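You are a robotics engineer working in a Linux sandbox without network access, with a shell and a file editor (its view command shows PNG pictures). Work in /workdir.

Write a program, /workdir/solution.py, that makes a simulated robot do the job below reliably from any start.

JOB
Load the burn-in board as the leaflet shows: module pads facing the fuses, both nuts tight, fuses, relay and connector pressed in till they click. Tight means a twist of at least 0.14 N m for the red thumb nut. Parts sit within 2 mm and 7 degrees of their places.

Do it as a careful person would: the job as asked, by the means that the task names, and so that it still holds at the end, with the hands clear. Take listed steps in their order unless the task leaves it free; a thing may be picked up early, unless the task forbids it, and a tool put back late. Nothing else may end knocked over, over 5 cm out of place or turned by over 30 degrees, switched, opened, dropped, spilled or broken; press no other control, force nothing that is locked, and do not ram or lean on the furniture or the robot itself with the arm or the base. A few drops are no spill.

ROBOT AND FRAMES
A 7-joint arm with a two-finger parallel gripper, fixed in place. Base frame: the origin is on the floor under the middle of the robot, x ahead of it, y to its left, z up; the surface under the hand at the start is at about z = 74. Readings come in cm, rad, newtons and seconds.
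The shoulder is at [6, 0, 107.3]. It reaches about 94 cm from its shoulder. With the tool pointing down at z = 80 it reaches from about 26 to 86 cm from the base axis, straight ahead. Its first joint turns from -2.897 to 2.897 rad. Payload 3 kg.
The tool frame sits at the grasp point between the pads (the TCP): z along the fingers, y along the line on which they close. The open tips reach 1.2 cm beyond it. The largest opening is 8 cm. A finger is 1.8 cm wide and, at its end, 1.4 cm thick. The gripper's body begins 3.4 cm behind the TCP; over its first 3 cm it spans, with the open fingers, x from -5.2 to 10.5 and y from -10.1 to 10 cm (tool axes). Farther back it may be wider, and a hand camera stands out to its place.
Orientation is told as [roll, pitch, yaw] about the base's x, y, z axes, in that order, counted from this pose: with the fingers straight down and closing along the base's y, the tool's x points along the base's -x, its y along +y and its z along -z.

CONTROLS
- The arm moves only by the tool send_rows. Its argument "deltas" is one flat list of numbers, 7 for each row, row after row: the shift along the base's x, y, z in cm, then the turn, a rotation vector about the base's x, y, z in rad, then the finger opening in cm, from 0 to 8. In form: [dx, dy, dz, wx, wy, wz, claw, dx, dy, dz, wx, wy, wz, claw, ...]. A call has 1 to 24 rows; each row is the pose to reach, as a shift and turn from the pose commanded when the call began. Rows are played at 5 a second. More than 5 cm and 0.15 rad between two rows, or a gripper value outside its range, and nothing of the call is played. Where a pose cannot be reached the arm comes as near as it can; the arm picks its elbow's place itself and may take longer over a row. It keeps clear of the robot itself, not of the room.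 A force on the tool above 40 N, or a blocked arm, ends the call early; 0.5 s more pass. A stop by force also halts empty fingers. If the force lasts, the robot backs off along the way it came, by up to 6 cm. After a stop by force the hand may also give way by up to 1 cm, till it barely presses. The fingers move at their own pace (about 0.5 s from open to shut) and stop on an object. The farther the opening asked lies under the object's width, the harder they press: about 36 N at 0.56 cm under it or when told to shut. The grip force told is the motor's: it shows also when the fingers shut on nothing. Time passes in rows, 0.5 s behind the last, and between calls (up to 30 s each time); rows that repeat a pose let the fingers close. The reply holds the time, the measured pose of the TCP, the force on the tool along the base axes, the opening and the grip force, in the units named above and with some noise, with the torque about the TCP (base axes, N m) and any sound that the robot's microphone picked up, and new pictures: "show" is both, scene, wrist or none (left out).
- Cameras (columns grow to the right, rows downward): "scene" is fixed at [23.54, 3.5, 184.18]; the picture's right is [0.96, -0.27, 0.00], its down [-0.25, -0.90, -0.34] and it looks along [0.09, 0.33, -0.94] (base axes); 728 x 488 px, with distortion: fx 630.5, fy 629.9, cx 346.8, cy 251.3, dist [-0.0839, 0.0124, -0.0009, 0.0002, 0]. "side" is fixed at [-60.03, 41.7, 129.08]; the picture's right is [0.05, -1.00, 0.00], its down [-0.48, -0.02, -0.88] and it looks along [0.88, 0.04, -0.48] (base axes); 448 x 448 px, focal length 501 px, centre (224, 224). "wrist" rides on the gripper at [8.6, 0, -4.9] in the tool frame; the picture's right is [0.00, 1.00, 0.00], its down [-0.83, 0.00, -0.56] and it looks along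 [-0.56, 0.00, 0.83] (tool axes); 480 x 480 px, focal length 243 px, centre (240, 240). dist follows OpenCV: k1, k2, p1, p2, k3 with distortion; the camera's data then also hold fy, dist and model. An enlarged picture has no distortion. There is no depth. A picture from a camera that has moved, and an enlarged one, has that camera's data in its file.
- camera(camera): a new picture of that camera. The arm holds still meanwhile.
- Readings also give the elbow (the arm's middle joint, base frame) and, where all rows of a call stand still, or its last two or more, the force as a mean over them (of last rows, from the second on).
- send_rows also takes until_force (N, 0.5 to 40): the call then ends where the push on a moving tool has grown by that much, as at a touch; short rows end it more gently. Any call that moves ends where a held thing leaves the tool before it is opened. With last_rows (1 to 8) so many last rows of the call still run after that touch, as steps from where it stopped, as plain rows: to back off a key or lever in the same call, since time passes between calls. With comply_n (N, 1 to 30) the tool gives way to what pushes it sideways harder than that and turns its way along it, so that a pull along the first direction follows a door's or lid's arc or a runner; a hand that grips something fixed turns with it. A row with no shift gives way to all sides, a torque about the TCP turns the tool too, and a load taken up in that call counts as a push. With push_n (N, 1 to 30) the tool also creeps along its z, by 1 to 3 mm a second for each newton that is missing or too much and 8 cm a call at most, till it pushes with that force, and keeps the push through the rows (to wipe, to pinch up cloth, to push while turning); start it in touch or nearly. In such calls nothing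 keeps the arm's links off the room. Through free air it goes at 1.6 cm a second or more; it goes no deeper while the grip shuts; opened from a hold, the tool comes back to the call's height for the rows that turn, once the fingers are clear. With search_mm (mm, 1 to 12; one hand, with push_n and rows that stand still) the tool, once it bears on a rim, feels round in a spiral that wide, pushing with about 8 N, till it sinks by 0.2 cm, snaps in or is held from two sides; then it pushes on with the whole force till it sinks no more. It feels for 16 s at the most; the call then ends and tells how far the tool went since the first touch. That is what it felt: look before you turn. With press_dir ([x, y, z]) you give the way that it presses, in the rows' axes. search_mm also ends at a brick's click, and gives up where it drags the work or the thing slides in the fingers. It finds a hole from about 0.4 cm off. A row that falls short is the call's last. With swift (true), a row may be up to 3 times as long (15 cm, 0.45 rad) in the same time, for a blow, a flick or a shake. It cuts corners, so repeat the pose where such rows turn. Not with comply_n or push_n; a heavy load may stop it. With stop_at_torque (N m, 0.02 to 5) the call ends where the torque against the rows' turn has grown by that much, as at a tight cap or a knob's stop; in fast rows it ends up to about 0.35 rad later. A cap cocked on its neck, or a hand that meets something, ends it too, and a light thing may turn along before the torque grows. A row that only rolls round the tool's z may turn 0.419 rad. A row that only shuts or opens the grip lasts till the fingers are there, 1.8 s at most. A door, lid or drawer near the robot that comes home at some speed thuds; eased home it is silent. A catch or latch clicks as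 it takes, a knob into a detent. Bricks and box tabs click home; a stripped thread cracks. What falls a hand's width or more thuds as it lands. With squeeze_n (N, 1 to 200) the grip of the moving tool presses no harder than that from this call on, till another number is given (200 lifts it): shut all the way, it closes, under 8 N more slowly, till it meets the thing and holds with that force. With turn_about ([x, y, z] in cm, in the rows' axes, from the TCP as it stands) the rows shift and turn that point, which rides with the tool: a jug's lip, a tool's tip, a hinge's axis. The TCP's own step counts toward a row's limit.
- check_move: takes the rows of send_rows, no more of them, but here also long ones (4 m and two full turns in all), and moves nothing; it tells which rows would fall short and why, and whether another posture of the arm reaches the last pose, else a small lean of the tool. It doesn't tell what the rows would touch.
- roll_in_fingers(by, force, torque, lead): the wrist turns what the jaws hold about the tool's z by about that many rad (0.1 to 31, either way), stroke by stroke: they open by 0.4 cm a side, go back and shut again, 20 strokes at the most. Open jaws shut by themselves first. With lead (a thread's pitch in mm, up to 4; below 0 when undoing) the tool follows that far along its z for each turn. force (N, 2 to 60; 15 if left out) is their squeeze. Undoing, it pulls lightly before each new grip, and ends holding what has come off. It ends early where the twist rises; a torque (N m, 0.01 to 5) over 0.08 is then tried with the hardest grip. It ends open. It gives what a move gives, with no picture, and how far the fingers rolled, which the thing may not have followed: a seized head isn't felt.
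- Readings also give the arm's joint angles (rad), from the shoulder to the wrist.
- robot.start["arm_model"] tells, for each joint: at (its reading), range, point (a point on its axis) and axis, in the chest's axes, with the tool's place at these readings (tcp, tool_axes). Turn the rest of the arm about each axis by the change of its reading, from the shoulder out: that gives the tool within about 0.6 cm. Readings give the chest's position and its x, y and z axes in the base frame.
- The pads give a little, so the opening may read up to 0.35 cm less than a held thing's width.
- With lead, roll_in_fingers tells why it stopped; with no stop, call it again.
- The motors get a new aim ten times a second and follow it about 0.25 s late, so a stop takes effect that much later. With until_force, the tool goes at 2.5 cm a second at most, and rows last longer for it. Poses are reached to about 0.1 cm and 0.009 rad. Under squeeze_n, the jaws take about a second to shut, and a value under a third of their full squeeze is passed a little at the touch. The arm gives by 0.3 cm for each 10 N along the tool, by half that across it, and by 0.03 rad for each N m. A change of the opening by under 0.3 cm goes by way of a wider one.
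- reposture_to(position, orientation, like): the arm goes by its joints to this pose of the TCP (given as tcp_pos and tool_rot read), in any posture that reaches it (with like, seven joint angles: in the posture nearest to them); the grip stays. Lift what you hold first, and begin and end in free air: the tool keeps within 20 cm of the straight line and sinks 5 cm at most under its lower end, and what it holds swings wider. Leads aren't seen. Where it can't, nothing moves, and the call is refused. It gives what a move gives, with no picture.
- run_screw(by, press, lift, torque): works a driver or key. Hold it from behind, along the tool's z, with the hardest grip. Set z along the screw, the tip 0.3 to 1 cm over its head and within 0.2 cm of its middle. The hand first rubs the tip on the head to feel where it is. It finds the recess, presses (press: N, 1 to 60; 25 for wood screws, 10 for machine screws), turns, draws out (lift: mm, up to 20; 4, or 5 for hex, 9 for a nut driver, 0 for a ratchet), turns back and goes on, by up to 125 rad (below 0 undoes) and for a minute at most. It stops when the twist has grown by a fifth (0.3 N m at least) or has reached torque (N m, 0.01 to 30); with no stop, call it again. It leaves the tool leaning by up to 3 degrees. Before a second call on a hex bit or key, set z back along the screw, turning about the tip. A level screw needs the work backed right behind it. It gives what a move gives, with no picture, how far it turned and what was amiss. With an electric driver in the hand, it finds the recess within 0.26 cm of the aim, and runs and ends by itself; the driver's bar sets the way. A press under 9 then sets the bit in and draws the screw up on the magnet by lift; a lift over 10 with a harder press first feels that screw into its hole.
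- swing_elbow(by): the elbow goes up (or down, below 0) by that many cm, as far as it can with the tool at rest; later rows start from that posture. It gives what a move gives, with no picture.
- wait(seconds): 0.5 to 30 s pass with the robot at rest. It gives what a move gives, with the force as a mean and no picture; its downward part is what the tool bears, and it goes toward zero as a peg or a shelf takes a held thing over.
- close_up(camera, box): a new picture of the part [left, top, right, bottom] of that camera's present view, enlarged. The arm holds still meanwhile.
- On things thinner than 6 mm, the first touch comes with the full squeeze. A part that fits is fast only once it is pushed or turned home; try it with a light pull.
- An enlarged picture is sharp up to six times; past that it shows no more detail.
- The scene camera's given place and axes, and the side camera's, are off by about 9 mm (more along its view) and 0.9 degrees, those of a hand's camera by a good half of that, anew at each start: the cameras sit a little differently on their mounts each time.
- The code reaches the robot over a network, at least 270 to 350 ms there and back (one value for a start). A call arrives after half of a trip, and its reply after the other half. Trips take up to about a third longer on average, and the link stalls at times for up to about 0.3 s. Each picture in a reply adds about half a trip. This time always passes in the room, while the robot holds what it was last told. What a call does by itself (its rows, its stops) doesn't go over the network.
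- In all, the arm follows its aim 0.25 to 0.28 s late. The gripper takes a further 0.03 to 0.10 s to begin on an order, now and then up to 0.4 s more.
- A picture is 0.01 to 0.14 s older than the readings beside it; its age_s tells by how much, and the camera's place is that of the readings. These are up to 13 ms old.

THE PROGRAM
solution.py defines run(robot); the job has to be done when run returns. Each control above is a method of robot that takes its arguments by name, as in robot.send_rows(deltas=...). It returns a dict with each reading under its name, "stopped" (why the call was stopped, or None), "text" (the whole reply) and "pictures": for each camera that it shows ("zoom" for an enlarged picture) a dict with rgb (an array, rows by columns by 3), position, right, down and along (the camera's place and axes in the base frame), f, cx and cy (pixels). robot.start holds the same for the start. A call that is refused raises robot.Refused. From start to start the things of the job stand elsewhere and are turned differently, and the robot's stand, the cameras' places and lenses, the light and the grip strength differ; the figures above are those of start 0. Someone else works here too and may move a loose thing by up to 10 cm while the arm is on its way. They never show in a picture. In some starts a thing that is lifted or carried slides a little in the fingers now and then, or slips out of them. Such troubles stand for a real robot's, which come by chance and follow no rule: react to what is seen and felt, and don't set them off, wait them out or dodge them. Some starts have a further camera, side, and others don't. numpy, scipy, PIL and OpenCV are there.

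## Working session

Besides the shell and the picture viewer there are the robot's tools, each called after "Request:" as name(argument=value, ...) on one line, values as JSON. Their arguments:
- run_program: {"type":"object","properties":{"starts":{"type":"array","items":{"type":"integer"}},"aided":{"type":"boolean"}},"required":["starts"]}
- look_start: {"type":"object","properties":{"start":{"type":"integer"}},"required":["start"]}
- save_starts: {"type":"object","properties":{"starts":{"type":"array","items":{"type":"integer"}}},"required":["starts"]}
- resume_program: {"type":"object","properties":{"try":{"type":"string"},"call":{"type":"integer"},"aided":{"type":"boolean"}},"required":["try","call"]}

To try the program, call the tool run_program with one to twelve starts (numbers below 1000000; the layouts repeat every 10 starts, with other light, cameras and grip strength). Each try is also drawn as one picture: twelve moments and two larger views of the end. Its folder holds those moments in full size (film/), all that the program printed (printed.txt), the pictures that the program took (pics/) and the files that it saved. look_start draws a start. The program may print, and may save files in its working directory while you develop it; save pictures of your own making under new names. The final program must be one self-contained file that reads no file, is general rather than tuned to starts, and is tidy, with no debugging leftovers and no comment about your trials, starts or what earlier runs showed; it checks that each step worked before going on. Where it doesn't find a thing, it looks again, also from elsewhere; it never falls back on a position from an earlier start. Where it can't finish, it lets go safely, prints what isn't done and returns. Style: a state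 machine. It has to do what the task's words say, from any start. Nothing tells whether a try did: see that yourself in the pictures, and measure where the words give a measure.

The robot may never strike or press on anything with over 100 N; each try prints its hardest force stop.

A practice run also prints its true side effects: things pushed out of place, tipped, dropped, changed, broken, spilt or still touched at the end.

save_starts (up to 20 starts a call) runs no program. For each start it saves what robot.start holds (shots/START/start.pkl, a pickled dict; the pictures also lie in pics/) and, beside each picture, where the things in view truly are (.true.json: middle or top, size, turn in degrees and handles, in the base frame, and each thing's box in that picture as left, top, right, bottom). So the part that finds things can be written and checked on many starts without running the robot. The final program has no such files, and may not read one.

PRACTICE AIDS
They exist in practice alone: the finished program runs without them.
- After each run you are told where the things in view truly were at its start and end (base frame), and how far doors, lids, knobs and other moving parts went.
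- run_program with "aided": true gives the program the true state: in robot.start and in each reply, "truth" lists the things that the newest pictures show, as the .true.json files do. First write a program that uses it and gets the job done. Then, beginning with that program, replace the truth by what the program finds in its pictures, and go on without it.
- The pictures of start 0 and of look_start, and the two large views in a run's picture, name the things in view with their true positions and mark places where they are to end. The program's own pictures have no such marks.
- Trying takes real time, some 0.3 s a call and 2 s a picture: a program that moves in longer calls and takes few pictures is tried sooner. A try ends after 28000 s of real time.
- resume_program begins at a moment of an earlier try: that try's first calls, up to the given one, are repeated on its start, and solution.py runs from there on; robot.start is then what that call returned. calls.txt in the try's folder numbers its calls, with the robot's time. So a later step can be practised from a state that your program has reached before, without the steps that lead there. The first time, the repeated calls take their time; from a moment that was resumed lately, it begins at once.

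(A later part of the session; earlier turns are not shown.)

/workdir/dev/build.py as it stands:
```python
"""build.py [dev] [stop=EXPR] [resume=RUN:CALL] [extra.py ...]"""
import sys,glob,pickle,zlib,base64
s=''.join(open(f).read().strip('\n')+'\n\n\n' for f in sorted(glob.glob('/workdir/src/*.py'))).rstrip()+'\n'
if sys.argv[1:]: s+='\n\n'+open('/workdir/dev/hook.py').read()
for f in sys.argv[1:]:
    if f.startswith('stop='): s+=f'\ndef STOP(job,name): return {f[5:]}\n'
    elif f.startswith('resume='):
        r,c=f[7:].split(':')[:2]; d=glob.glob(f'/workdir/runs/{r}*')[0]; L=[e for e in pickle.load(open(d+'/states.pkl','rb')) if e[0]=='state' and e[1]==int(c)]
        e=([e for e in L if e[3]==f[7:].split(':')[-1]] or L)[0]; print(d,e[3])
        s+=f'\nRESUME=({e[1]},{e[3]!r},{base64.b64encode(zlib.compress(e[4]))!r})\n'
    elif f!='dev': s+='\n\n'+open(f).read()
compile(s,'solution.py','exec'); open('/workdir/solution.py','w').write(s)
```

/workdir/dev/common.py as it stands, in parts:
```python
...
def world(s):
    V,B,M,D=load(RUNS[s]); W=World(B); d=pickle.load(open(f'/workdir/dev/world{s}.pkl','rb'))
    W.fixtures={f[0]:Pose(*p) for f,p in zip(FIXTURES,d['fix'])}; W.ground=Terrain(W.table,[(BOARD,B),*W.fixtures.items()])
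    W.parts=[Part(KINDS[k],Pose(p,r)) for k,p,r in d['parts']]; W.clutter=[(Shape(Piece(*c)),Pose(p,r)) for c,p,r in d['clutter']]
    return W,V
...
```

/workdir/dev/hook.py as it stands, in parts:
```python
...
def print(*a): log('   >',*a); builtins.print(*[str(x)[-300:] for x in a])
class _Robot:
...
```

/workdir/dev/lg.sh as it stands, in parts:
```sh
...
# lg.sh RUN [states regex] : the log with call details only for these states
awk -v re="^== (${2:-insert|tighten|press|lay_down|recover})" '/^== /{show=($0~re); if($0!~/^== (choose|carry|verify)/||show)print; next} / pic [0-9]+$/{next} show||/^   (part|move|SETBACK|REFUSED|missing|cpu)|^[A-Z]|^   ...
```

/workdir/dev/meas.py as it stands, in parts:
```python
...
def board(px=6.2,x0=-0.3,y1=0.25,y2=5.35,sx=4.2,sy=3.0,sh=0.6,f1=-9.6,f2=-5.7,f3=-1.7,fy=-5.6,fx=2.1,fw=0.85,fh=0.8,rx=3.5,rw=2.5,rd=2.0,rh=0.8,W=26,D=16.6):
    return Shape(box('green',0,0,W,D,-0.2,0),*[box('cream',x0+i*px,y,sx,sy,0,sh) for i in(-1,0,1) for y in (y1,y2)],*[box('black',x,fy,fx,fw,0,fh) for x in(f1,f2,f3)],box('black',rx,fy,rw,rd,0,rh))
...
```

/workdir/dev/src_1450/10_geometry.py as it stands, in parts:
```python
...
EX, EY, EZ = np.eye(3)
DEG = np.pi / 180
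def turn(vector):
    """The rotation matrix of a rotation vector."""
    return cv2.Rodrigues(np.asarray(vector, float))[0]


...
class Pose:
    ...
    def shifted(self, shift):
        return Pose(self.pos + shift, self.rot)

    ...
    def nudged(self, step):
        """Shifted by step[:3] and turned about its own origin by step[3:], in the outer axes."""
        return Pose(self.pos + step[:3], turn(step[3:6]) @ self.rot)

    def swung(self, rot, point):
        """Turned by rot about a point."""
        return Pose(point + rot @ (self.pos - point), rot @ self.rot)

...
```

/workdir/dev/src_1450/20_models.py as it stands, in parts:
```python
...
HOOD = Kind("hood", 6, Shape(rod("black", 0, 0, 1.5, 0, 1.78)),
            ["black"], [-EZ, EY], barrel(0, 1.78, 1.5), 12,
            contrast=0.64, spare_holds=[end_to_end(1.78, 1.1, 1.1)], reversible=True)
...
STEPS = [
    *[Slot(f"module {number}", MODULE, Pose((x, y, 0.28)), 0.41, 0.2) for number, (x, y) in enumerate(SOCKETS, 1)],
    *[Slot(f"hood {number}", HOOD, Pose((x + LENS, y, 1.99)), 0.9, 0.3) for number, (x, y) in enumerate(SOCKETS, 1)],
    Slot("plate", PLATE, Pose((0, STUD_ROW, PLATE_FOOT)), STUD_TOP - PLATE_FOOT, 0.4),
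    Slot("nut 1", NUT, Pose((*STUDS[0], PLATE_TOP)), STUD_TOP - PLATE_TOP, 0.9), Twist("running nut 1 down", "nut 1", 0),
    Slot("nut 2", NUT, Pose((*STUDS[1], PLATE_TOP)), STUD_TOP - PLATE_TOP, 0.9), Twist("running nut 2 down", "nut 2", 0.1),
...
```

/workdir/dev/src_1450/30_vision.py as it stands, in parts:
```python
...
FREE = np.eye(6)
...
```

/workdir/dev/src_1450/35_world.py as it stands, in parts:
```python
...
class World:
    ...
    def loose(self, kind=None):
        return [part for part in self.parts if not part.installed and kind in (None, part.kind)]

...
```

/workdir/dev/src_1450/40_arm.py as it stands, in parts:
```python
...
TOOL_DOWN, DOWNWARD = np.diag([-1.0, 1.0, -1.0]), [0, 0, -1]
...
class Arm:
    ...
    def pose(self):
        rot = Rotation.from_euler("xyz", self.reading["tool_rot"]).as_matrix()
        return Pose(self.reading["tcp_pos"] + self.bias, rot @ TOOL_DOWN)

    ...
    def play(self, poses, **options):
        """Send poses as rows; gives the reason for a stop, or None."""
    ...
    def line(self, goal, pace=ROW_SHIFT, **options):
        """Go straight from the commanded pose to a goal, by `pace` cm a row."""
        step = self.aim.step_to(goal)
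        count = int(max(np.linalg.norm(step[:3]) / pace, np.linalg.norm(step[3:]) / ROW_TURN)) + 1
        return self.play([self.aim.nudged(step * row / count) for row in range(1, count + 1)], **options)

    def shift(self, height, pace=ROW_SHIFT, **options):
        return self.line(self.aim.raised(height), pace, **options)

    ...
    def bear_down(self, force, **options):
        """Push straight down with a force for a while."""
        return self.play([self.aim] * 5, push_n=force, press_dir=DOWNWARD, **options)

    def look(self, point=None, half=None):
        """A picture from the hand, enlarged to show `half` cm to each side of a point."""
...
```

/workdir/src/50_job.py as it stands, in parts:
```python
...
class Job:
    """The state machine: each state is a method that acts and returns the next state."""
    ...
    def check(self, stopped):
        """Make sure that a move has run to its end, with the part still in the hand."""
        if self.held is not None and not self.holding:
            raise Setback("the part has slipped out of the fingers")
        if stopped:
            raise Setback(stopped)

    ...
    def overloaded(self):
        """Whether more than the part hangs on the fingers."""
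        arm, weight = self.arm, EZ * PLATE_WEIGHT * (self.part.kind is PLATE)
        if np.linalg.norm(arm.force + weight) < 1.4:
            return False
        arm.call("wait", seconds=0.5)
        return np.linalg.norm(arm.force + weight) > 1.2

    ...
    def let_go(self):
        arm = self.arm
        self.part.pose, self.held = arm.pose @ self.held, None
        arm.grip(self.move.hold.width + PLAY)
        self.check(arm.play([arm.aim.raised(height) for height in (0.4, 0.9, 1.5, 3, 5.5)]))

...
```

View /workdir/pics/a.png

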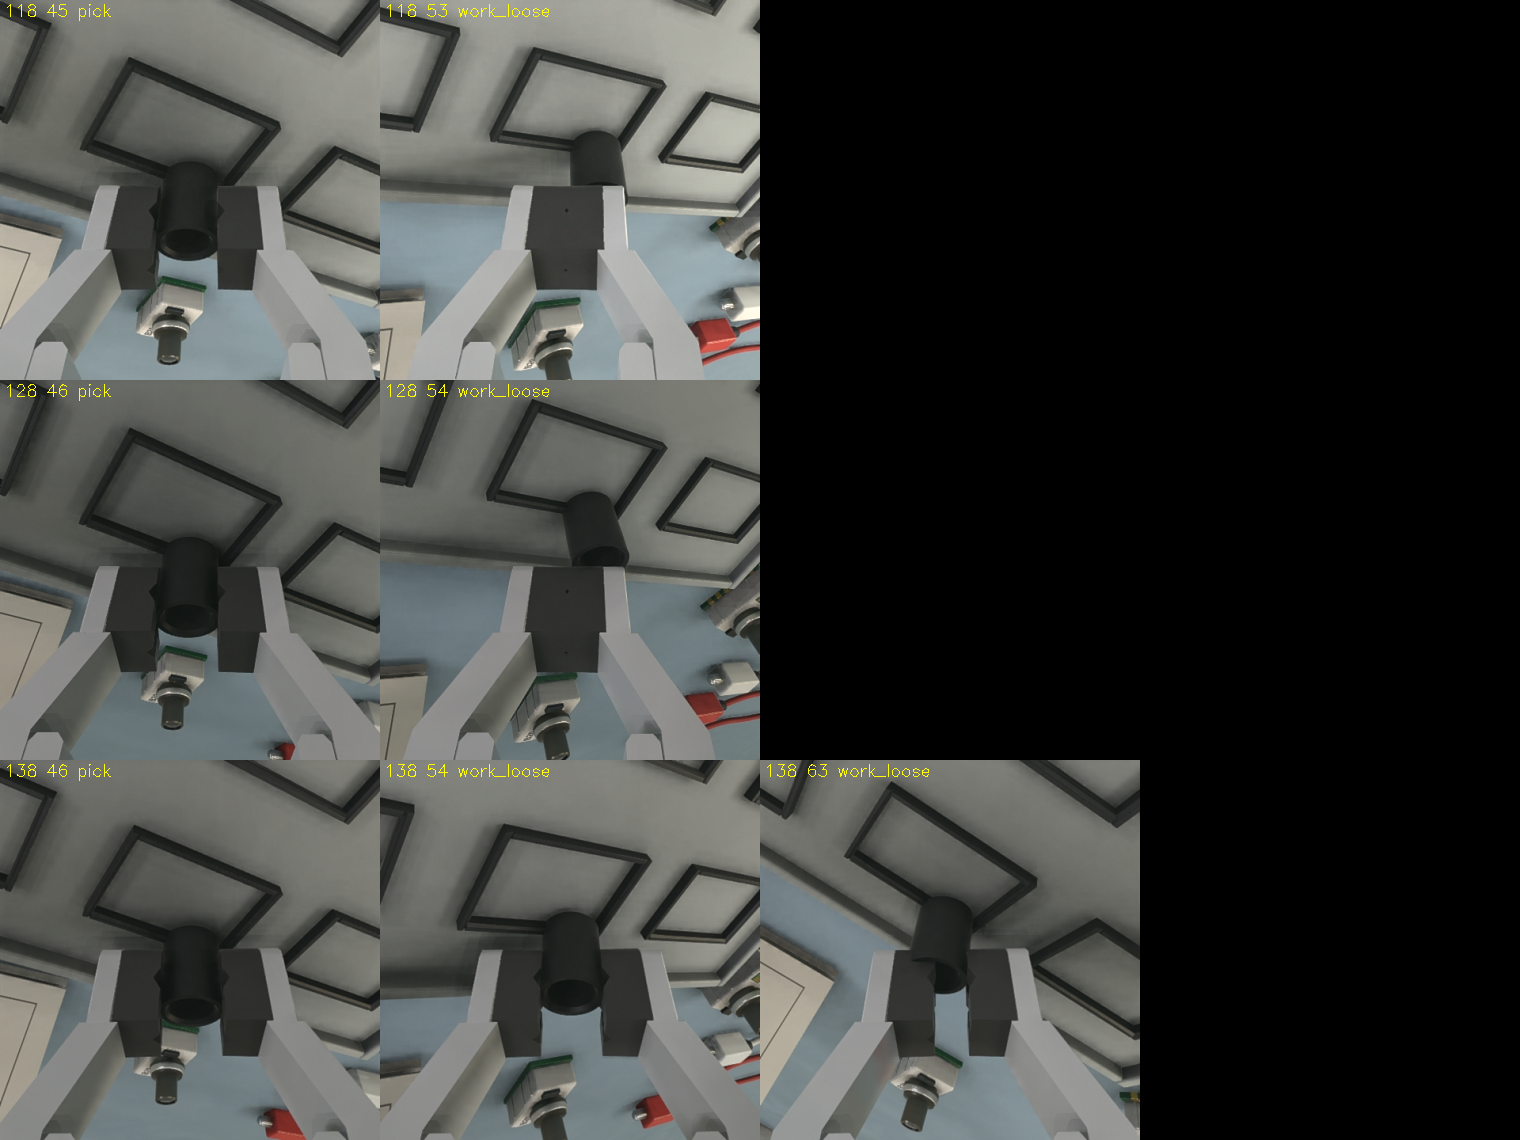

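```bash
cd /workdir; ls runs | tr '\n' ' '; for r in 026 027 028 029 030 036; do for d in runs/${r}_*; do echo "--- $d"; sed -n '/== work_loose/,/== lay_down/p' $d/log.txt | grep -v " pic " | sed "s/{'push_n': \([0-9]*\), 'press_dir': \[[^]]*\]/P\1/; s/\[0.0, 0.0, 0.0\]//; s/, /,/g; s/stopped in row//; s/{'until_force': \([0-9]*\)}/u\1/; s/  */ /g" | cut -c1-170 | head -48; done; done
```

```text
002_start2 003_start2 004_start2 005_start2 006_start2 007_start2 008_start2 008_start3 009_start2 009_start3 010_start0 010_start1 010_start4 010_start5 010_start6 010_start7 010_start8 010_start9 011_start1 012_start1 013_start1 014_start1 015_start22 016_start27 017_start27 018_start28 019_start38 020_start26 021_start20 022_start30 023_start36 024_start40 025_start48 026_start48 027_start48 028_start48 029_start58 029_start68 030_start68 031_start41 032_start45 033_start43 034_start40 035_start49 036_start78 037_start44 037_start47 038_start50 038_start51 038_start52 038_start53 038_start55 038_start56 039_start100 039_start101 039_start102 039_start103 039_start104 039_start105 039_start106 039_start107 039_start108 039_start109 040_start118 040_start128 040_start138 --- runs/026_start48
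== work_loose @45 hood 1 w98
 46 t81 r4 [-0.08,0.05,-1.94] u8 -> [-26.61,9.23,0.97] F [0.5,1.1,-2.3] w 1.44 T [0.03,0.07,0.03] 
 TRUTH down {'centre': [26.5,61.4,75.5],'yaw': -153.0,'tilt': 1} tool yaw 75.1
 48 t84 r5 P5} -> [-26.62,9.23,0.98] F [0.9,-1.9,4.7] w 1.44 T [-0.06,0.08,-0.01] 
 49 t86 r1 P5} -> [-26.69,9.29,0.99] F [0.0,0.1,4.2] w 1.44 T [-0.06,0.12,-0.06] 
 50 t87 r1 P5} -> [-26.76,9.35,0.99] F [1.3,-0.0,4.3] w 1.44 T [-0.02,0.13,-0.06] 
 51 t88 r1 P5} -> [-26.8,9.27,0.98] F [-2.5,0.6,4.3] w 1.37 T [0.05,0.14,-0.06] 
 52 t89 r1 P5} -> [-26.76,9.22,0.96] F [-1.6,-1.0,5.5] w 1.38 T [0.02,0.13,-0.12] 
 53 t90 r1 P5} -> [-26.78,9.21,0.94] F [-1.1,-2.0,4.0] w 1.47 T [-0.02,0.16,-0.1] 
 TRUTH twist 5 1 {'centre': [26.5,61.4,75.5],'yaw': -153.0,'tilt': 2} tool yaw 112.2
 55 t92 r1 P5} -> [-26.78,9.24,0.95] F [-0.0,-1.6,4.8] w 1.39 T [-0.04,0.14,-0.01] 
 56 t94 r1 P5} -> [-26.8,9.26,0.95] F [-2.3,0.4,4.1] w 1.37 T [-0.01,0.14,0.16] 
 57 t94 r1 P5} -> [-26.75,9.26,0.95] F [-0.6,1.4,6.8] w 1.44 T [-0.03,0.14,0.08] 
 58 t96 r1 P5} -> [-26.68,9.31,0.95] F [0.1,-0.6,5.2] w 1.46 T [-0.06,0.22,0.09] 
 59 t96 r1 P5} -> [-26.67,9.37,0.95] F [-2.3,4.0,3.7] w 1.45 T [0.0,0.2,0.0] 
 TRUTH twist 5 -1 {'centre': [26.6,61.4,75.5],'yaw': -152.0,'tilt': 5} tool yaw 75.3
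 61 t100 r5 P1} -> [-26.64,9.24,0.95] F [-0.7,2.3,2.0] w 1.46 T [0.01,0.16,-0.1] 
 62 t102 r3 [0.0,0.0,0.7] -> [-26.6,9.17,1.44] F [0.6,-0.1,-3.0] w 1.45 T [0.03,0.1,-0.03] 
 63 t103 wait {'seconds': 0.5} -> [-26.59,9.19,1.49] F [0.1,-0.4,-2.8] w 1.44 T [0.02,0.17,0.01] 
 TRUTH lifted 2.9 {'centre': [26.7,61.4,75.7],'yaw': -150.0,'tilt': 7} tool yaw 75.0
 65 t106 r2 [-0.04,0.04,-0.54] u6 -> [-26.66,9.17,1.4] F [0.3,-1.8,-0.3] w 1.45 T [-0.07,-0.09,-0.09] 2: TOUCH 
 66 t108 r5 P20} -> [-26.66,9.56,0.96] F [0.8,-3.1,12.8] w 1.37 T [0.01,0.02,-0.03] 5: the force on the tool passed its limit at 40 N (the readings are from after the sto
 67 t109 r1 P20} -> [-26.76,9.54,0.9] F [-1.2,-3.6,11.3] w 1.37 T [-0.16,-0.01,-0.06] 
 68 t110 r1 P20} -> [-26.92,9.61,0.69] F [-3.9,-2.0,12.1] w 1.4 T [-0.13,-0.02,-0.03] 
 69 t111 r1 P20} -> [-26.78,9.65,0.64] F [-0.7,-6.3,17.9] w 1.39 T [-0.18,-0.14,-0.12] 
 70 t112 r1 P20} -> [-26.62,9.58,0.63] F [3.9,-10.4,22.4] w 1.39 T [-0.12,-0.21,-0.21] 
 71 t113 r1 P20} -> [-26.49,9.58,0.63] F [7.0,-9.4,20.0] w 1.39 T [-0.14,-0.22,-0.27] 
 TRUTH twist 20 1 {'centre': [27.3,60.8,75.7],'yaw': -106.0,'tilt': 2} tool yaw 111.3
 73 t116 r1 P20} -> [-26.67,9.74,0.63] F [2.4,-6.5,18.0] w 1.39 T [0.02,-0.25,0.03] 
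 74 t117 r1 P20} -> [-26.83,9.85,0.65] F [0.7,-0.3,18.7] w 1.39 T [0.12,-0.26,0.12] 
 75 t118 r1 P20} -> [-26.94,10.04,0.63] F [-4.4,5.5,17.1] w 1.39 T [0.03,-0.16,0.17] 
 76 t119 r1 P20} -> [-27.05,10.19,0.63] F [-6.6,10.3,16.9] w 1.39 T [0.11,-0.29,0.24] 
 77 t120 r1 P20} -> [-27.08,10.32,0.64] F [-8.1,10.3,19.0] w 1.39 T [0.13,-0.29,0.21] 
 TRUTH twist 20 -1 {'centre': [26.8,61.7,75.7],'yaw': -142.0,'tilt': 2} tool yaw 75.5
 79 t124 r5 P1} -> [-26.7,9.61,0.66] F [-2.2,3.5,5.9] w 1.39 T [0.12,-0.06,0.05] 
 80 t125 r3 [0.0,0.0,0.7] -> [-26.66,9.53,1.31] F [-0.2,-0.5,-0.1] w 1.39 T [-0.02,0.03,0.01] 
 81 t126 wait {'seconds': 0.5} -> [-26.66,9.54,1.3] F [0.2,-0.2,-0.0] w 1.39 T [0.03,0.02,0.03] 
 TRUTH lifted 0.3 {'centre': [26.6,60.8,76.4],'yaw': -142.0,'tilt': 1} tool yaw 75.0
 > real 186 sim 126.3 calls 82 pics 30 done 0
--- runs/027_start48
== work_loose @45 hood 1 w98
 46 t83 r5 [-0.03,0.08,-2.05] u8 -> [-26.56,9.25,1.01] F [-0.1,0.1,-2.1] w 1.41 T [0.02,0.07,-0.02] 5: TOUCH 
 TRUTH down {'centre': [26.6,61.3,75.5],'yaw': -153.0,'tilt': 1} tool yaw 75.0
 48 t86 r4 yaw 1.1 -> [-26.54,9.2,0.98] F [0.1,-0.9,0.0] w 2.3 T [0.02,-0.01,-0.03] 
 49 t88 r1 [0.04,-0.16,-0.05] -> [-26.48,9.08,0.93] F [0.1,-1.3,-0.3] w 2.3 T [-0.01,-0.01,-0.03] 
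 50 t89 r1 -> [-26.45,9.11,0.89] F [-0.2,0.5,0.1] w 1.44 T [-0.16,0.13,0.09] 
 51 t90 r2 [0.08,-0.19,-0.07] P6} -> [-26.52,8.98,0.78] F [1.7,2.8,4.6] w 1.48 T [-0.16,0.21,-0.13] 
 52 t91 r3 [0.07,-0.3,0.0] P6} -> [-26.43,8.75,0.76] F [-0.1,0.2,8.1] w 1.64 T [-0.3,0.3,-0.08] 
 53 t93 r3 [-0.02,-0.28,0.0] P6} -> [-26.45,8.43,0.98] F [0.8,4.7,5.9] w 1.72 T [-0.16,0.25,-0.04] 
 TRUTH rock 1 0.36 {'centre': [26.3,61.1,75.4],'yaw': -153.0,'tilt': 0} tool yaw 135.0
 55 t96 r4 [-0.0,0.36,-0.0] P6} -> [-26.47,8.66,0.74] F [0.4,1.8,3.6] w 1.57 T [-0.2,0.23,-0.05] 
 56 t98 r4 [0.02,0.45,0.0] P6} -> [-26.43,8.9,0.86] F [-2.0,-2.0,4.8] w 1.44 T [-0.16,0.26,0.01] 
 TRUTH rock 1 0 {'centre': [26.5,61.3,75.4],'yaw': -153.0,'tilt': 1} tool yaw 135.2
 58 t101 r4 [-0.01,0.42,-0.0] P6} -> [-26.38,9.43,0.89] F [0.3,-7.1,6.2] w 1.42 T [0.54,-0.54,-0.02] 
 59 t102 r2 [-0.06,0.11,0.0] P6} -> [-26.37,9.78,1.14] F [2.5,-3.7,10.3] w 1.5 T [0.41,-0.48,-0.04] 
 60 t103 r1 [-0.08,-0.02,0.0] P6} -> [-26.4,9.88,1.36] F [0.1,1.9,10.6] w 1.54 T [0.1,-0.16,-0.1] 
 TRUTH rock -1 0.36 {'centre': [26.8,61.7,75.4],'yaw': -153.0,'tilt': 3} tool yaw 134.9
 62 t107 r4 [-0.05,-0.45,0.0] P6} -> [-26.41,9.49,1.34] F [1.4,3.0,7.6] w 1.47 T [0.16,-0.12,0.09] 
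 63 t108 r4 [-0.03,-0.37,0.0] P6} -> [-26.52,9.04,1.5] F [1.8,4.2,9.0] w 1.4 T [0.19,-0.13,-0.11] 
 TRUTH rock -1 0 {'centre': [26.3,61.2,75.4],'yaw': -153.0,'tilt': 2} tool yaw 135.0
 65 t112 r5 P1} -> [-26.59,8.71,1.48] F [0.4,0.6,0.7] w 1.4 T [0.07,-0.06,0.03] 
 66 t113 r3 [0.0,0.0,0.7] -> [-26.63,8.76,2.1] F [0.2,-0.6,-3.2] w 1.35 T [0.1,-0.07,0.02] 
 67 t115 wait {'seconds': 0.5} -> [-26.63,8.76,2.1] F [0.3,-0.5,-3.4] w 1.35 T [0.07,-0.01,0.01] 
 TRUTH lifted 3.5 {'centre': [26.2,61.2,76.0],'yaw': -154.0,'tilt': 2} tool yaw 135.2
 69 t118 r3 [0.04,-0.04,-0.62] u6 -> [-26.58,8.77,1.53] F [-0.2,2.1,-2.7] w 1.35 T [0.05,0.0,0.0] 
 70 t119 r2 -> [-26.61,8.76,1.64] F [-0.1,0.3,-0.7] w 2.27 T [-0.03,0.01,0.02] 
 71 t120 r1 [0.07,0.38,-0.52] -> [-26.48,9.08,1.06] F [-0.5,0.5,0.0] w 2.27 T [-0.01,0.01,0.0] 
 72 t122 r1 -> [-26.51,9.01,1.1] F [0.1,-2.2,0.2] w 1.36 T [0.02,0.04,-0.02] 
 73 t123 r3 [0.02,-0.29,0.14] P6} -> [-26.43,8.83,0.86] F [0.4,3.7,-0.1] w 1.49 T [-0.12,0.23,-0.02] 
 74 t124 r3 [-0.07,-0.24,0.0] P6} -> [-26.48,8.65,0.77] F [0.4,0.8,5.5] w 1.69 T [-0.3,0.33,0.06] 
 75 t126 r3 [-0.02,-0.28,0.0] P6} -> [-26.53,8.47,0.96] F [4.3,-4.6,16.9] w 1.73 T [-0.52,0.47,0.11] 
 TRUTH rock 1 0.36 {'centre': [26.1,61.2,75.4],'yaw': -154.0,'tilt': 4} tool yaw 135.1
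 77 t129 r2 [0.02,0.23,0.0] P6} -> [-26.54,8.54,0.78] F [0.4,-0.3,2.8] w 1.59 T [-0.28,0.34,-0.04] 
 78 t130 r4 [0.04,0.47,0.0] P6} -> [-26.58,8.78,0.88] F [1.1,-6.9,6.9] w 1.37 T [-0.03,0.03,-0.01] 
 TRUTH rock 1 0 {'centre': [26.1,61.4,75.4],'yaw': -154.0,'tilt': 4} tool yaw 135.4
 80 t134 r4 [0.07,0.44,-0.0] P6} -> [-26.55,9.28,0.95] F [-0.7,-5.5,5.7] w 1.42 T [0.13,-0.22,-0.02] 
 81 t135 r2 [0.04,0.16,0.0] P6} -> [-26.51,9.34,0.98] F [-0.4,1.4,0.6] w 1.46 T [0.18,-0.23,0.08] 2: the force on the tool passed its limit at 40 N (the readings are from
 82 t136 r3 [0.01,0.32,0.0] P6} -> [-26.48,9.46,1.03] F [-0.3,0.0,0.3] w 1.47 T [0.07,-0.18,-0.06] 2: the force on the tool passed its limit at 40 N (the readings are fro
 TRUTH rock -1 0.36 {'centre': [26.7,61.5,75.5],'yaw': -156.0,'tilt': 5} tool yaw 135.0
 84 t139 r2 [-0.03,-0.13,-0.0] P6} -> [-26.49,9.38,1.07] F [4.0,-2.5,9.4] w 1.48 T [0.08,-0.27,-0.06] 
 85 t141 r4 [-0.01,-0.37,0.0] P6} -> [-26.49,9.08,0.93] F [0.6,3.6,4.9] w 1.36 T [0.07,-0.07,-0.09] 
 TRUTH rock -1 0 {'centre': [26.6,61.2,75.5],'yaw': -156.0,'tilt': 2} tool yaw 135.2
 87 t144 r5 P1} -> [-26.51,8.94,0.97] F [0.4,3.4,1.3] w 1.36 T [0.07,0.0,-0.09] 
 88 t146 r3 [0.0,0.0,0.7] -> [-26.51,8.81,1.53] F [-0.6,-1.0,-3.0] w 1.36 T [0.0,0.04,-0.09] 
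 89 t147 wait {'seconds': 0.5} -> [-26.51,8.84,1.58] F [-0.4,-0.5,-2.5] w 1.36 T [0.0,0.08,-0.09] 
 TRUTH lifted 2.6 {'centre': [26.4,61.1,76.1],'yaw': -156.0,'tilt': 3} tool yaw 135.4
 91 t150 r3 [0.0,0.1,-0.61] u6 -> [-26.56,8.94,1.03] F [-0.3,-2.3,-2.4] w 1.36 T [-0.08,0.14,-0.05] 
 92 t152 r5 yaw -1.5 -> [-26.43,9.09,1.03] F [-0.4,-0.3,0.1] w 2.29 T [-0.02,-0.01,-0.01] 
--- runs/028_start48
== work_loose @45 hood 1 w90
 46 t77 r4 [-0.01,0.03,-1.88] u8 -> [-26.54,9.2,1.0] F [-0.3,0.6,-1.8] w 1.41 T [0.01,0.03,0.0] H [26.6,61.3,75.5] y-153.0 t1
 TRUTH down {'centre': [26.6,61.3,75.5],'yaw': -153.0,'tilt': 1} tool yaw 75.0
 round 0
 48 t81 r3 yaw 0.3 P5} -> [-26.58,9.23,0.92] F [1.3,0.6,3.9] w 1.41 T [0.01,0.14,0.0] H [26.7,61.3,75.5] y-153.0 t5
 49 t82 r3 yaw 0.3 P5} -> [-26.64,9.18,0.92] F [-0.6,-0.6,4.2] w 1.46 T [0.04,0.09,-0.1] H [26.6,61.3,75.5] y-153.0 t3
 50 t84 r3 yaw -0.3 P5} -> [-26.68,9.28,0.93] F [-2.1,1.8,5.3] w 1.38 T [0.0,0.06,0.15] H [26.6,61.3,75.5] y-153.0 t1
 51 t85 r3 yaw -0.3 P5} -> [-26.52,9.23,0.98] F [1.4,0.1,4.3] w 1.42 T [0.01,0.09,0.07] H [26.6,61.3,75.5] y-153.0 t3
 52 t87 r3 yaw -0.3 P5} -> [-26.47,9.28,0.86] F [0.7,3.5,2.4] w 1.43 T [0.02,0.09,0.04] H [26.7,61.3,75.5] y-153.0 t5
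 53 t88 r3 yaw -0.3 P5} -> [-26.52,9.25,0.7] F [0.8,3.4,3.4] w 1.44 T [-0.09,-0.02,-0.07] H [26.6,61.4,75.5] y-153.0 t5
 54 t89 r3 yaw 0.3 P5} -> [-26.56,9.23,0.58] F [-0.3,1.8,6.6] w 1.46 T [-0.06,0.15,0.08] H [26.6,61.4,75.5] y-153.0 t5
 55 t91 r3 yaw 0.3 P5} -> [-26.58,9.18,0.58] F [-0.4,1.4,6.0] w 1.47 T [0.01,0.16,-0.16] H [26.6,61.4,75.5] y-153.0 t5
 56 t92 r3 [0.0,0.0,0.7] -> [-26.55,9.07,0.85] F [-0.6,-0.2,-1.8] w 1.48 T [0.07,0.13,-0.15] H [26.5,61.3,75.8] y-153.0 t5
 57 t94 wait {'seconds': 0.5} -> [-26.54,9.13,0.9] F [-0.6,0.4,-2.5] w 1.49 T [0.02,0.1,-0.06] H [26.6,61.3,75.7] y-153.0 t5
 58 t95 r4 [0.0,0.0,-1.0] u6 -> [-26.56,9.16,0.86] F [-0.4,0.5,-0.1] w 1.49 T [0.0,0.04,0.05] 3: TOUCH H [26.6,61.3,75.5] y-153.0 t5
 59 t97 r5 P15} -> [-26.68,9.29,0.62] F [1.0,-5.3,12.7] w 1.52 T [-0.09,-0.45,-0.13] H [26.6,61.3,75.6] y-153.0 t10
 60 t99 r5 P1} -> [-26.59,9.21,0.67] F [-2.5,0.6,2.9] w 1.45 T [-0.02,-0.16,0.01] H [26.6,61.3,75.6] y-154.0 t8
 61 t100 r3 [0.0,0.0,0.7] -> [-26.46,9.15,1.29] F [0.4,0.5,-0.6] w 1.42 T [-0.01,-0.05,0.01] H [26.7,61.2,76.3] y-153.0 t6
 62 t102 wait {'seconds': 0.5} -> [-26.47,9.14,1.28] F [-0.1,-0.0,0.1] w 1.42 T [-0.02,0.01,0.03] H [26.6,61.2,76.3] y-153.0 t6
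 TRUTH FREE {'centre': [26.6,61.2,76.3],'yaw': -153.0,'tilt': 6} tool yaw 75.1
 > real 135 sim 101.5 calls 63 pics 25 done 0
--- runs/029_start58
== work_loose @44 hood 1 w115
 45 t85 r4 [0.06,0.07,-1.88] u8 -> [-26.4,9.04,0.96] F [0.8,1.9,-2.7] w 1.44 T [0.09,0.06,-0.02] H [26.6,61.1,75.5] y-153.0 t1
 46 t87 r3 yaw 0.3 P5} -> [-26.46,9.1,0.91] F [0.4,0.6,5.5] w 1.41 T [-0.01,0.09,0.0] H [26.6,61.1,75.5] y-153.0 t2
 47 t88 r3 yaw 0.3 P5} -> [-26.53,9.04,0.82] F [-0.7,-1.1,4.2] w 1.44 T [-0.05,0.03,-0.13] H [26.6,61.1,75.5] y-153.0 t1
 48 t90 r3 yaw -0.3 P5} -> [-26.49,9.01,0.77] F [0.3,0.4,5.8] w 1.42 T [-0.05,-0.03,0.13] H [26.6,61.1,75.5] y-153.0 t1
 49 t91 r3 yaw -0.3 P5} -> [-26.46,8.99,0.74] F [0.6,0.1,4.3] w 1.42 T [0.0,0.07,0.04] H [26.6,61.1,75.5] y-153.0 t1
 50 t92 r3 yaw -0.3 P5} -> [-26.41,9.12,0.72] F [0.9,1.6,3.4] w 1.42 T [0.0,0.1,0.19] H [26.6,61.1,75.5] y-153.0 t5
 51 t94 r3 yaw -0.3 P5} -> [-26.38,9.07,0.72] F [-0.3,1.7,1.0] w 1.45 T [0.02,0.0,0.05] H [26.6,61.1,75.5] y-153.0 t5
 52 t95 r3 yaw 0.3 P5} -> [-26.4,9.11,0.72] F [-1.1,0.5,4.9] w 1.45 T [-0.02,0.04,0.18] H [26.6,61.0,75.5] y-153.0 t5
 53 t97 r3 yaw 0.3 P5} -> [-26.42,9.06,0.69] F [0.6,0.7,4.4] w 1.45 T [0.02,0.1,-0.13] H [26.6,61.0,75.5] y-153.0 t5
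 54 t98 r3 [0.0,0.0,0.7] -> [-26.44,8.95,1.15] F [-0.2,-0.8,-2.4] w 1.44 T [-0.02,0.12,0.01] H [26.5,60.9,76.0] y-153.0 t4
 55 t99 wait {'seconds': 0.5} -> [-26.44,8.98,1.18] F [0.1,-1.6,-2.6] w 1.44 T [-0.03,0.13,-0.02] H [26.5,61.0,76.0] y-153.0 t4
 56 t101 r4 [0.0,0.0,-1.0] u6 -> [-26.45,9.02,0.73] F [-0.4,-0.6,0.5] w 1.41 T [-0.03,0.16,-0.04] 4: TOUCH H [26.5,61.0,75.5] y-153.0 t5
 57 t103 r5 P15} -> [-26.54,9.2,0.41] F [0.6,-1.6,11.4] w 1.44 T [-0.03,0.08,0.05] H [26.6,61.0,75.5] y-153.0 t5
 58 t105 r5 P1} -> [-26.51,9.14,0.42] F [-0.7,3.3,2.0] w 1.43 T [0.03,0.09,-0.03] H [26.5,60.9,75.5] y-153.0 t5
 59 t106 r3 [0.0,0.0,0.7] -> [-26.42,9.04,0.78] F [0.2,0.9,-2.6] w 1.48 T [0.04,-0.04,0.08] H [26.5,60.8,75.8] y-153.0 t5
 60 t107 wait {'seconds': 0.5} -> [-26.41,9.05,0.77] F [-0.5,0.8,-2.6] w 1.51 T [0.06,0.11,-0.14] H [26.5,60.8,75.7] y-153.0 t5
 61 t109 r4 [0.0,0.0,-1.0] u6 -> [-26.4,9.07,0.66] F [0.2,-1.3,0.7] w 1.47 T [0.04,0.07,-0.01] 3: TOUCH H [26.5,60.8,75.5] y-153.0 t5
 62 t110 r5 P15} -> [-26.46,9.16,0.39] F [1.8,-3.0,12.1] w 1.47 T [-0.01,-0.27,-0.04] H [26.6,60.9,75.5] y-153.0 t6
 63 t112 r5 P1} -> [-26.49,9.07,0.4] F [-2.3,1.1,3.2] w 1.46 T [0.02,-0.24,0.04] H [26.5,60.9,75.6] y-154.0 t8
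 64 t114 r3 [0.0,0.0,0.7] -> [-26.36,9.11,1.06] F [-0.3,-0.4,0.3] w 1.44 T [-0.02,0.0,0.03] H [26.6,60.8,76.3] y-154.0 t6
 65 t115 r3 [0.0,0.0,2.0] -> [-26.41,9.0,3.03] F [1.0,-0.7,-0.8] w 1.44 T [0.01,0.03,-0.02] H [26.5,60.8,78.3] y-154.0 t6
== lay_down @65 hood 1 w172
--- runs/029_start68
--- runs/030_start68
== work_loose @46 hood 1 w159
 47 t103 r4 [0.14,0.03,-1.91] u8 -> [-26.43,8.89,0.98] F [-1.0,-1.1,-3.1] w 1.43 T [0.05,0.05,-0.08] H [26.6,61.1,75.5] y-153.0 t1
 48 t104 r3 yaw 0.3 P5} -> [-26.49,8.94,0.97] F [-0.6,-3.0,6.6] w 1.39 T [-0.04,0.18,-0.01] H [26.6,61.1,75.5] y-153.0 t1
 49 t106 r3 yaw 0.3 P5} -> [-26.58,8.92,0.97] F [-2.7,-0.3,5.7] w 1.41 T [0.0,0.03,-0.09] H [26.6,61.1,75.5] y-153.0 t1
 50 t107 r3 yaw -0.3 P5} -> [-26.43,8.9,0.96] F [1.0,-2.4,4.3] w 1.38 T [-0.03,0.07,0.18] H [26.6,61.0,75.5] y-153.0 t1
 51 t109 r3 yaw -0.3 P5} -> [-26.4,8.93,0.98] F [1.9,-1.6,4.3] w 1.43 T [-0.08,0.07,0.09] H [26.6,61.0,75.5] y-153.0 t1
 52 t110 r3 yaw -0.3 P5} -> [-26.39,9.02,0.97] F [0.9,1.8,4.5] w 1.42 T [0.04,0.09,0.1] H [26.7,61.1,75.5] y-153.0 t5
 53 t112 r3 yaw -0.3 P5} -> [-26.32,8.96,0.96] F [0.4,2.0,4.5] w 1.45 T [0.01,0.04,0.04] H [26.6,61.1,75.5] y-153.0 t5
 54 t113 r3 yaw 0.3 P5} -> [-26.38,8.97,0.96] F [0.1,2.4,3.6] w 1.39 T [-0.01,0.1,0.02] H [26.6,61.1,75.5] y-153.0 t5
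 55 t115 r3 yaw 0.3 P5} -> [-26.44,8.92,0.94] F [1.2,-2.5,8.2] w 1.42 T [0.01,0.17,-0.16] H [26.6,61.0,75.5] y-153.0 t5
 56 t116 r3 [0.0,0.0,0.7] -> [-26.43,8.86,1.32] F [0.7,-0.4,-2.5] w 1.44 T [-0.03,0.13,-0.02] H [26.6,61.0,75.9] y-153.0 t4
 57 t118 wait {'seconds': 0.5} -> [-26.43,8.86,1.35] F [-0.1,0.3,-2.3] w 1.44 T [-0.01,0.15,-0.05] H [26.6,61.0,75.9] y-153.0 t4
 58 t119 r4 [0.0,0.0,-1.0] u6 -> [-26.44,8.9,0.96] F [1.0,1.1,-0.2] w 1.44 T [-0.04,0.16,-0.05] 4: TOUCH H [26.6,61.0,75.5] y-153.0 t5
 59 t121 r5 P15} -> [-26.48,8.98,0.9] F [2.0,-1.0,12.2] w 1.41 T [-0.07,0.12,0.01] H [26.6,61.0,75.5] y-153.0 t5
 60 t123 r5 P1} -> [-26.47,8.97,0.82] F [-0.7,3.2,2.5] w 1.41 T [-0.02,0.04,0.0] H [26.6,61.0,75.5] y-153.0 t5
 61 t124 r3 [0.0,0.0,0.7] -> [-26.45,8.77,1.24] F [-0.0,1.0,-2.7] w 1.47 T [0.02,0.01,-0.01] H [26.5,60.9,75.9] y-153.0 t4
 62 t126 wait {'seconds': 0.5} -> [-26.45,8.79,1.26] F [-0.1,0.4,-2.7] w 1.42 T [0.05,-0.01,0.08] H [26.5,60.9,75.8] y-153.0 t5
 63 t127 r4 [0.0,0.0,-1.0] u6 -> [-26.45,8.84,0.96] F [0.8,-0.6,1.0] w 1.43 T [0.0,0.07,0.05] 4: TOUCH H [26.5,60.9,75.5] y-153.0 t5
 64 t129 r5 P15} -> [-26.5,9.0,0.87] F [0.1,-2.8,12.6] w 1.42 T [-0.1,0.16,-0.03] H [26.5,60.9,75.5] y-153.0 t5
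 65 t131 r5 P1} -> [-26.42,8.82,0.79] F [-1.9,1.0,2.8] w 1.43 T [0.07,0.06,0.04] H [26.5,60.8,75.5] y-153.0 t5
 66 t133 r3 [0.0,0.0,0.7] -> [-26.31,8.76,1.27] F [-0.3,-1.1,-3.1] w 1.43 T [-0.16,-0.13,-0.11] H [26.6,60.7,76.0] y-153.0 t7
 67 t134 wait {'seconds': 0.5} -> [-26.36,8.85,1.5] F [0.0,-0.5,-2.4] w 1.42 T [0.03,-0.01,-0.02] H [26.6,60.9,76.3] y-153.0 t4
 68 t136 r4 [0.0,0.0,-1.0] u6 -> [-26.35,8.82,0.94] F [-0.7,-0.4,0.3] w 1.42 T [-0.02,-0.02,0.0] 4: TOUCH H [26.6,60.8,75.7] y-152.0 t4
 69 t137 r1 -> [-26.35,8.82,0.93] F [0.5,0.2,0.1] w 2.25 T [0.06,0.01,-0.04] H [26.5,62.4,75.4] y-173.0 t80
 70 t138 r1 [-0.2,0.07,0.02] u5 -> [-26.48,8.94,0.96] F [-0.1,-0.3,-0.1] w 2.25 T [0.03,-0.01,0.01] H [26.5,62.5,75.4] y-168.0 t78
 71 t139 r1 -> [-26.47,8.93,0.93] F [-0.0,0.0,-0.1] w 0.0 T [0.01,0.03,-0.01] H [27.8,64.9,74.7] y-136.0 t90
 SETBACK the fingers closed to 0.00 cm,not on the part
 > hood 1: the fingers closed to 0.00 cm,not on the part
== recover @71 hood 1 w230
 > real 230 sim 139.2 calls 71 pics 23 done 0
--- runs/036_start78
== work_loose @247 hood 5 w331
 248 t369 r4 [0.01,0.06,-1.93] u8 -> [-26.41,9.12,0.99] F [-0.3,-1.4,0.4] w 1.39 T [-0.07,0.04,0.03] 
 249 t371 r3 yaw 0.3 P5} -> [-26.47,9.2,0.97] F [1.7,2.0,0.8] w 1.36 T [0.01,0.1,-0.11] 
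 250 t372 r3 yaw 0.3 P5} -> [-26.52,9.12,0.92] F [0.1,1.0,-1.5] w 1.42 T [0.07,0.08,-0.03] 
 251 t374 r3 yaw -0.3 P5} -> [-26.47,9.1,0.91] F [0.3,0.4,2.6] w 1.39 T [-0.06,0.08,-0.09] 
 252 t375 r3 yaw -0.3 P5} -> [-26.4,9.1,0.9] F [0.2,-1.5,3.0] w 1.43 T [-0.19,0.03,-0.04] 
 253 t376 r3 yaw -0.3 P5} -> [-26.45,9.09,0.9] F [-0.6,-1.1,0.4] w 1.38 T [-0.23,-0.04,0.08] 
 254 t378 r3 yaw -0.3 P5} -> [-26.4,9.1,0.9] F [1.2,-0.8,3.0] w 1.43 T [-0.26,0.04,0.24] 
 255 t379 r3 yaw 0.3 P5} -> [-26.36,9.16,1.0] F [3.1,-1.0,5.5] w 1.41 T [0.18,-0.02,-0.09] 
 256 t381 r3 yaw 0.3 P5} -> [-26.48,9.09,1.02] F [1.1,0.9,-0.3] w 1.42 T [0.16,-0.03,-0.12] 
 257 t382 r3 [0.0,0.0,0.7] -> [-26.51,9.09,1.63] F [-0.1,-0.7,1.0] w 1.41 T [0.01,0.01,-0.02] 
 258 t384 r3 [0.0,0.0,2.0] -> [-26.45,9.08,3.57] F [-0.6,0.2,-0.3] w 1.41 T [-0.01,0.03,-0.02] 
== lay_down @258 hood 5 w345
```

```bash
cd /workdir; cp dev/src_1450/50_job.py src/50_job.py; cat > dev/x_jam5.py <<'EOF'
import os,re
_old_get=_Robot.__getattr__
def _get(s,name):
    f=_old_get(s,name)
    def g(**k):
        r=f(**k)
        if _S.get('state') in('work_loose','lay_down') and 'tcp_pos' in r:
            h=[t for t in r.get('truth',[]) if 'hood' in t['name']]
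            if h:
                h=min(h,key=lambda t:np.linalg.norm(np.array(t['centre'])-r['tcp_pos'])); _LOG[-1]+=f" H {h['centre']} y{h.get('yaw')} t{h.get('tilt')}"
        return r
    return g
_Robot.__getattr__=_get
def choose(self):
    if _S.get('jam'): return None
    _S['jam']=1; self.slot=STEPS[6]; self.move=None
    self.part=min(self.world.loose(HOOD),key=lambda p:np.linalg.norm(p.middle-(26.5,61.2,75.5))); return self.inspect
Job.choose=choose
Job.target=lambda self:self.world.board@self.slot.pose
def STOP(job,name): return name in('recover','carry','lay_down')
def ring(n,turns=1): return [np.array([np.cos(a),np.sin(a),0])*min(1,i/3,(n*turns-i)/3) for i,a in enumerate(np.arange(n*turns+1)*2*np.pi/n)]
def vB(s,arm,foot):
    b=arm.aim; arm.play([b.shifted(.35*w) for w in ring(11,2)],push_n=14,press_dir=DOWNWARD); arm.bear_down(1)
def vC(s,arm,foot):
    b=arm.aim; arm.play([b.swung(turn(12*DEG*w),foot) for w in ring(11,2)],push_n=6,press_dir=DOWNWARD)
def vE(s,arm,foot):
    arm.shift(.6,.3); b=arm.aim; arm.play([b.swung(turn(10*DEG*w),foot+.6*EZ) for w in ring(11,2)]); arm.shift(-1,.3,until_force=6)
def vT(s,arm,foot):
    arm.shift(.6,.3); b=arm.aim; arm.play([b.nudged(FREE[5]*a) for a in .2*np.sin(np.arange(24)*np.pi/4)]+[b]); arm.shift(-1,.3,until_force=6)
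VARIANTS=[vB,vC,vE,vT]
def work_loose(self):
    arm=self.arm; m=re.findall(r'start(\d+)',os.getcwd())
    k=int(m[-1])//10 if m else int(arm.robot.start['pictures']['wrist']['rgb'].sum()); v=VARIANTS[k%len(VARIANTS)]
    arm.line(self.taken_at,0.5,until_force=8); arm.look(arm.pose@(0,0,1.5),5)
    for r in range(6):
        v(self,arm,arm.pose@self.held.pos); self.check(arm.shift(.7,.3))
        if not self.overloaded():
            arm.shift(1.5,.7); arm.look(arm.pose@(0,0,1.5),5); print('RESULT',v.__name__,'free in round',r+1,'w',arm.width); return None
        arm.shift(-1,.3,until_force=6)
    print('RESULT',v.__name__,'stuck'); self.let_go()
_wl=work_loose
def work_loose(self):
    try: return _wl(self)
    except Setback as e: print('RESULT slipped',os.getcwd()); raise
Job.work_loose=work_loose
EOF
python3 dev/build.py dev/x_jam5.py
```

```text
(no output)
```

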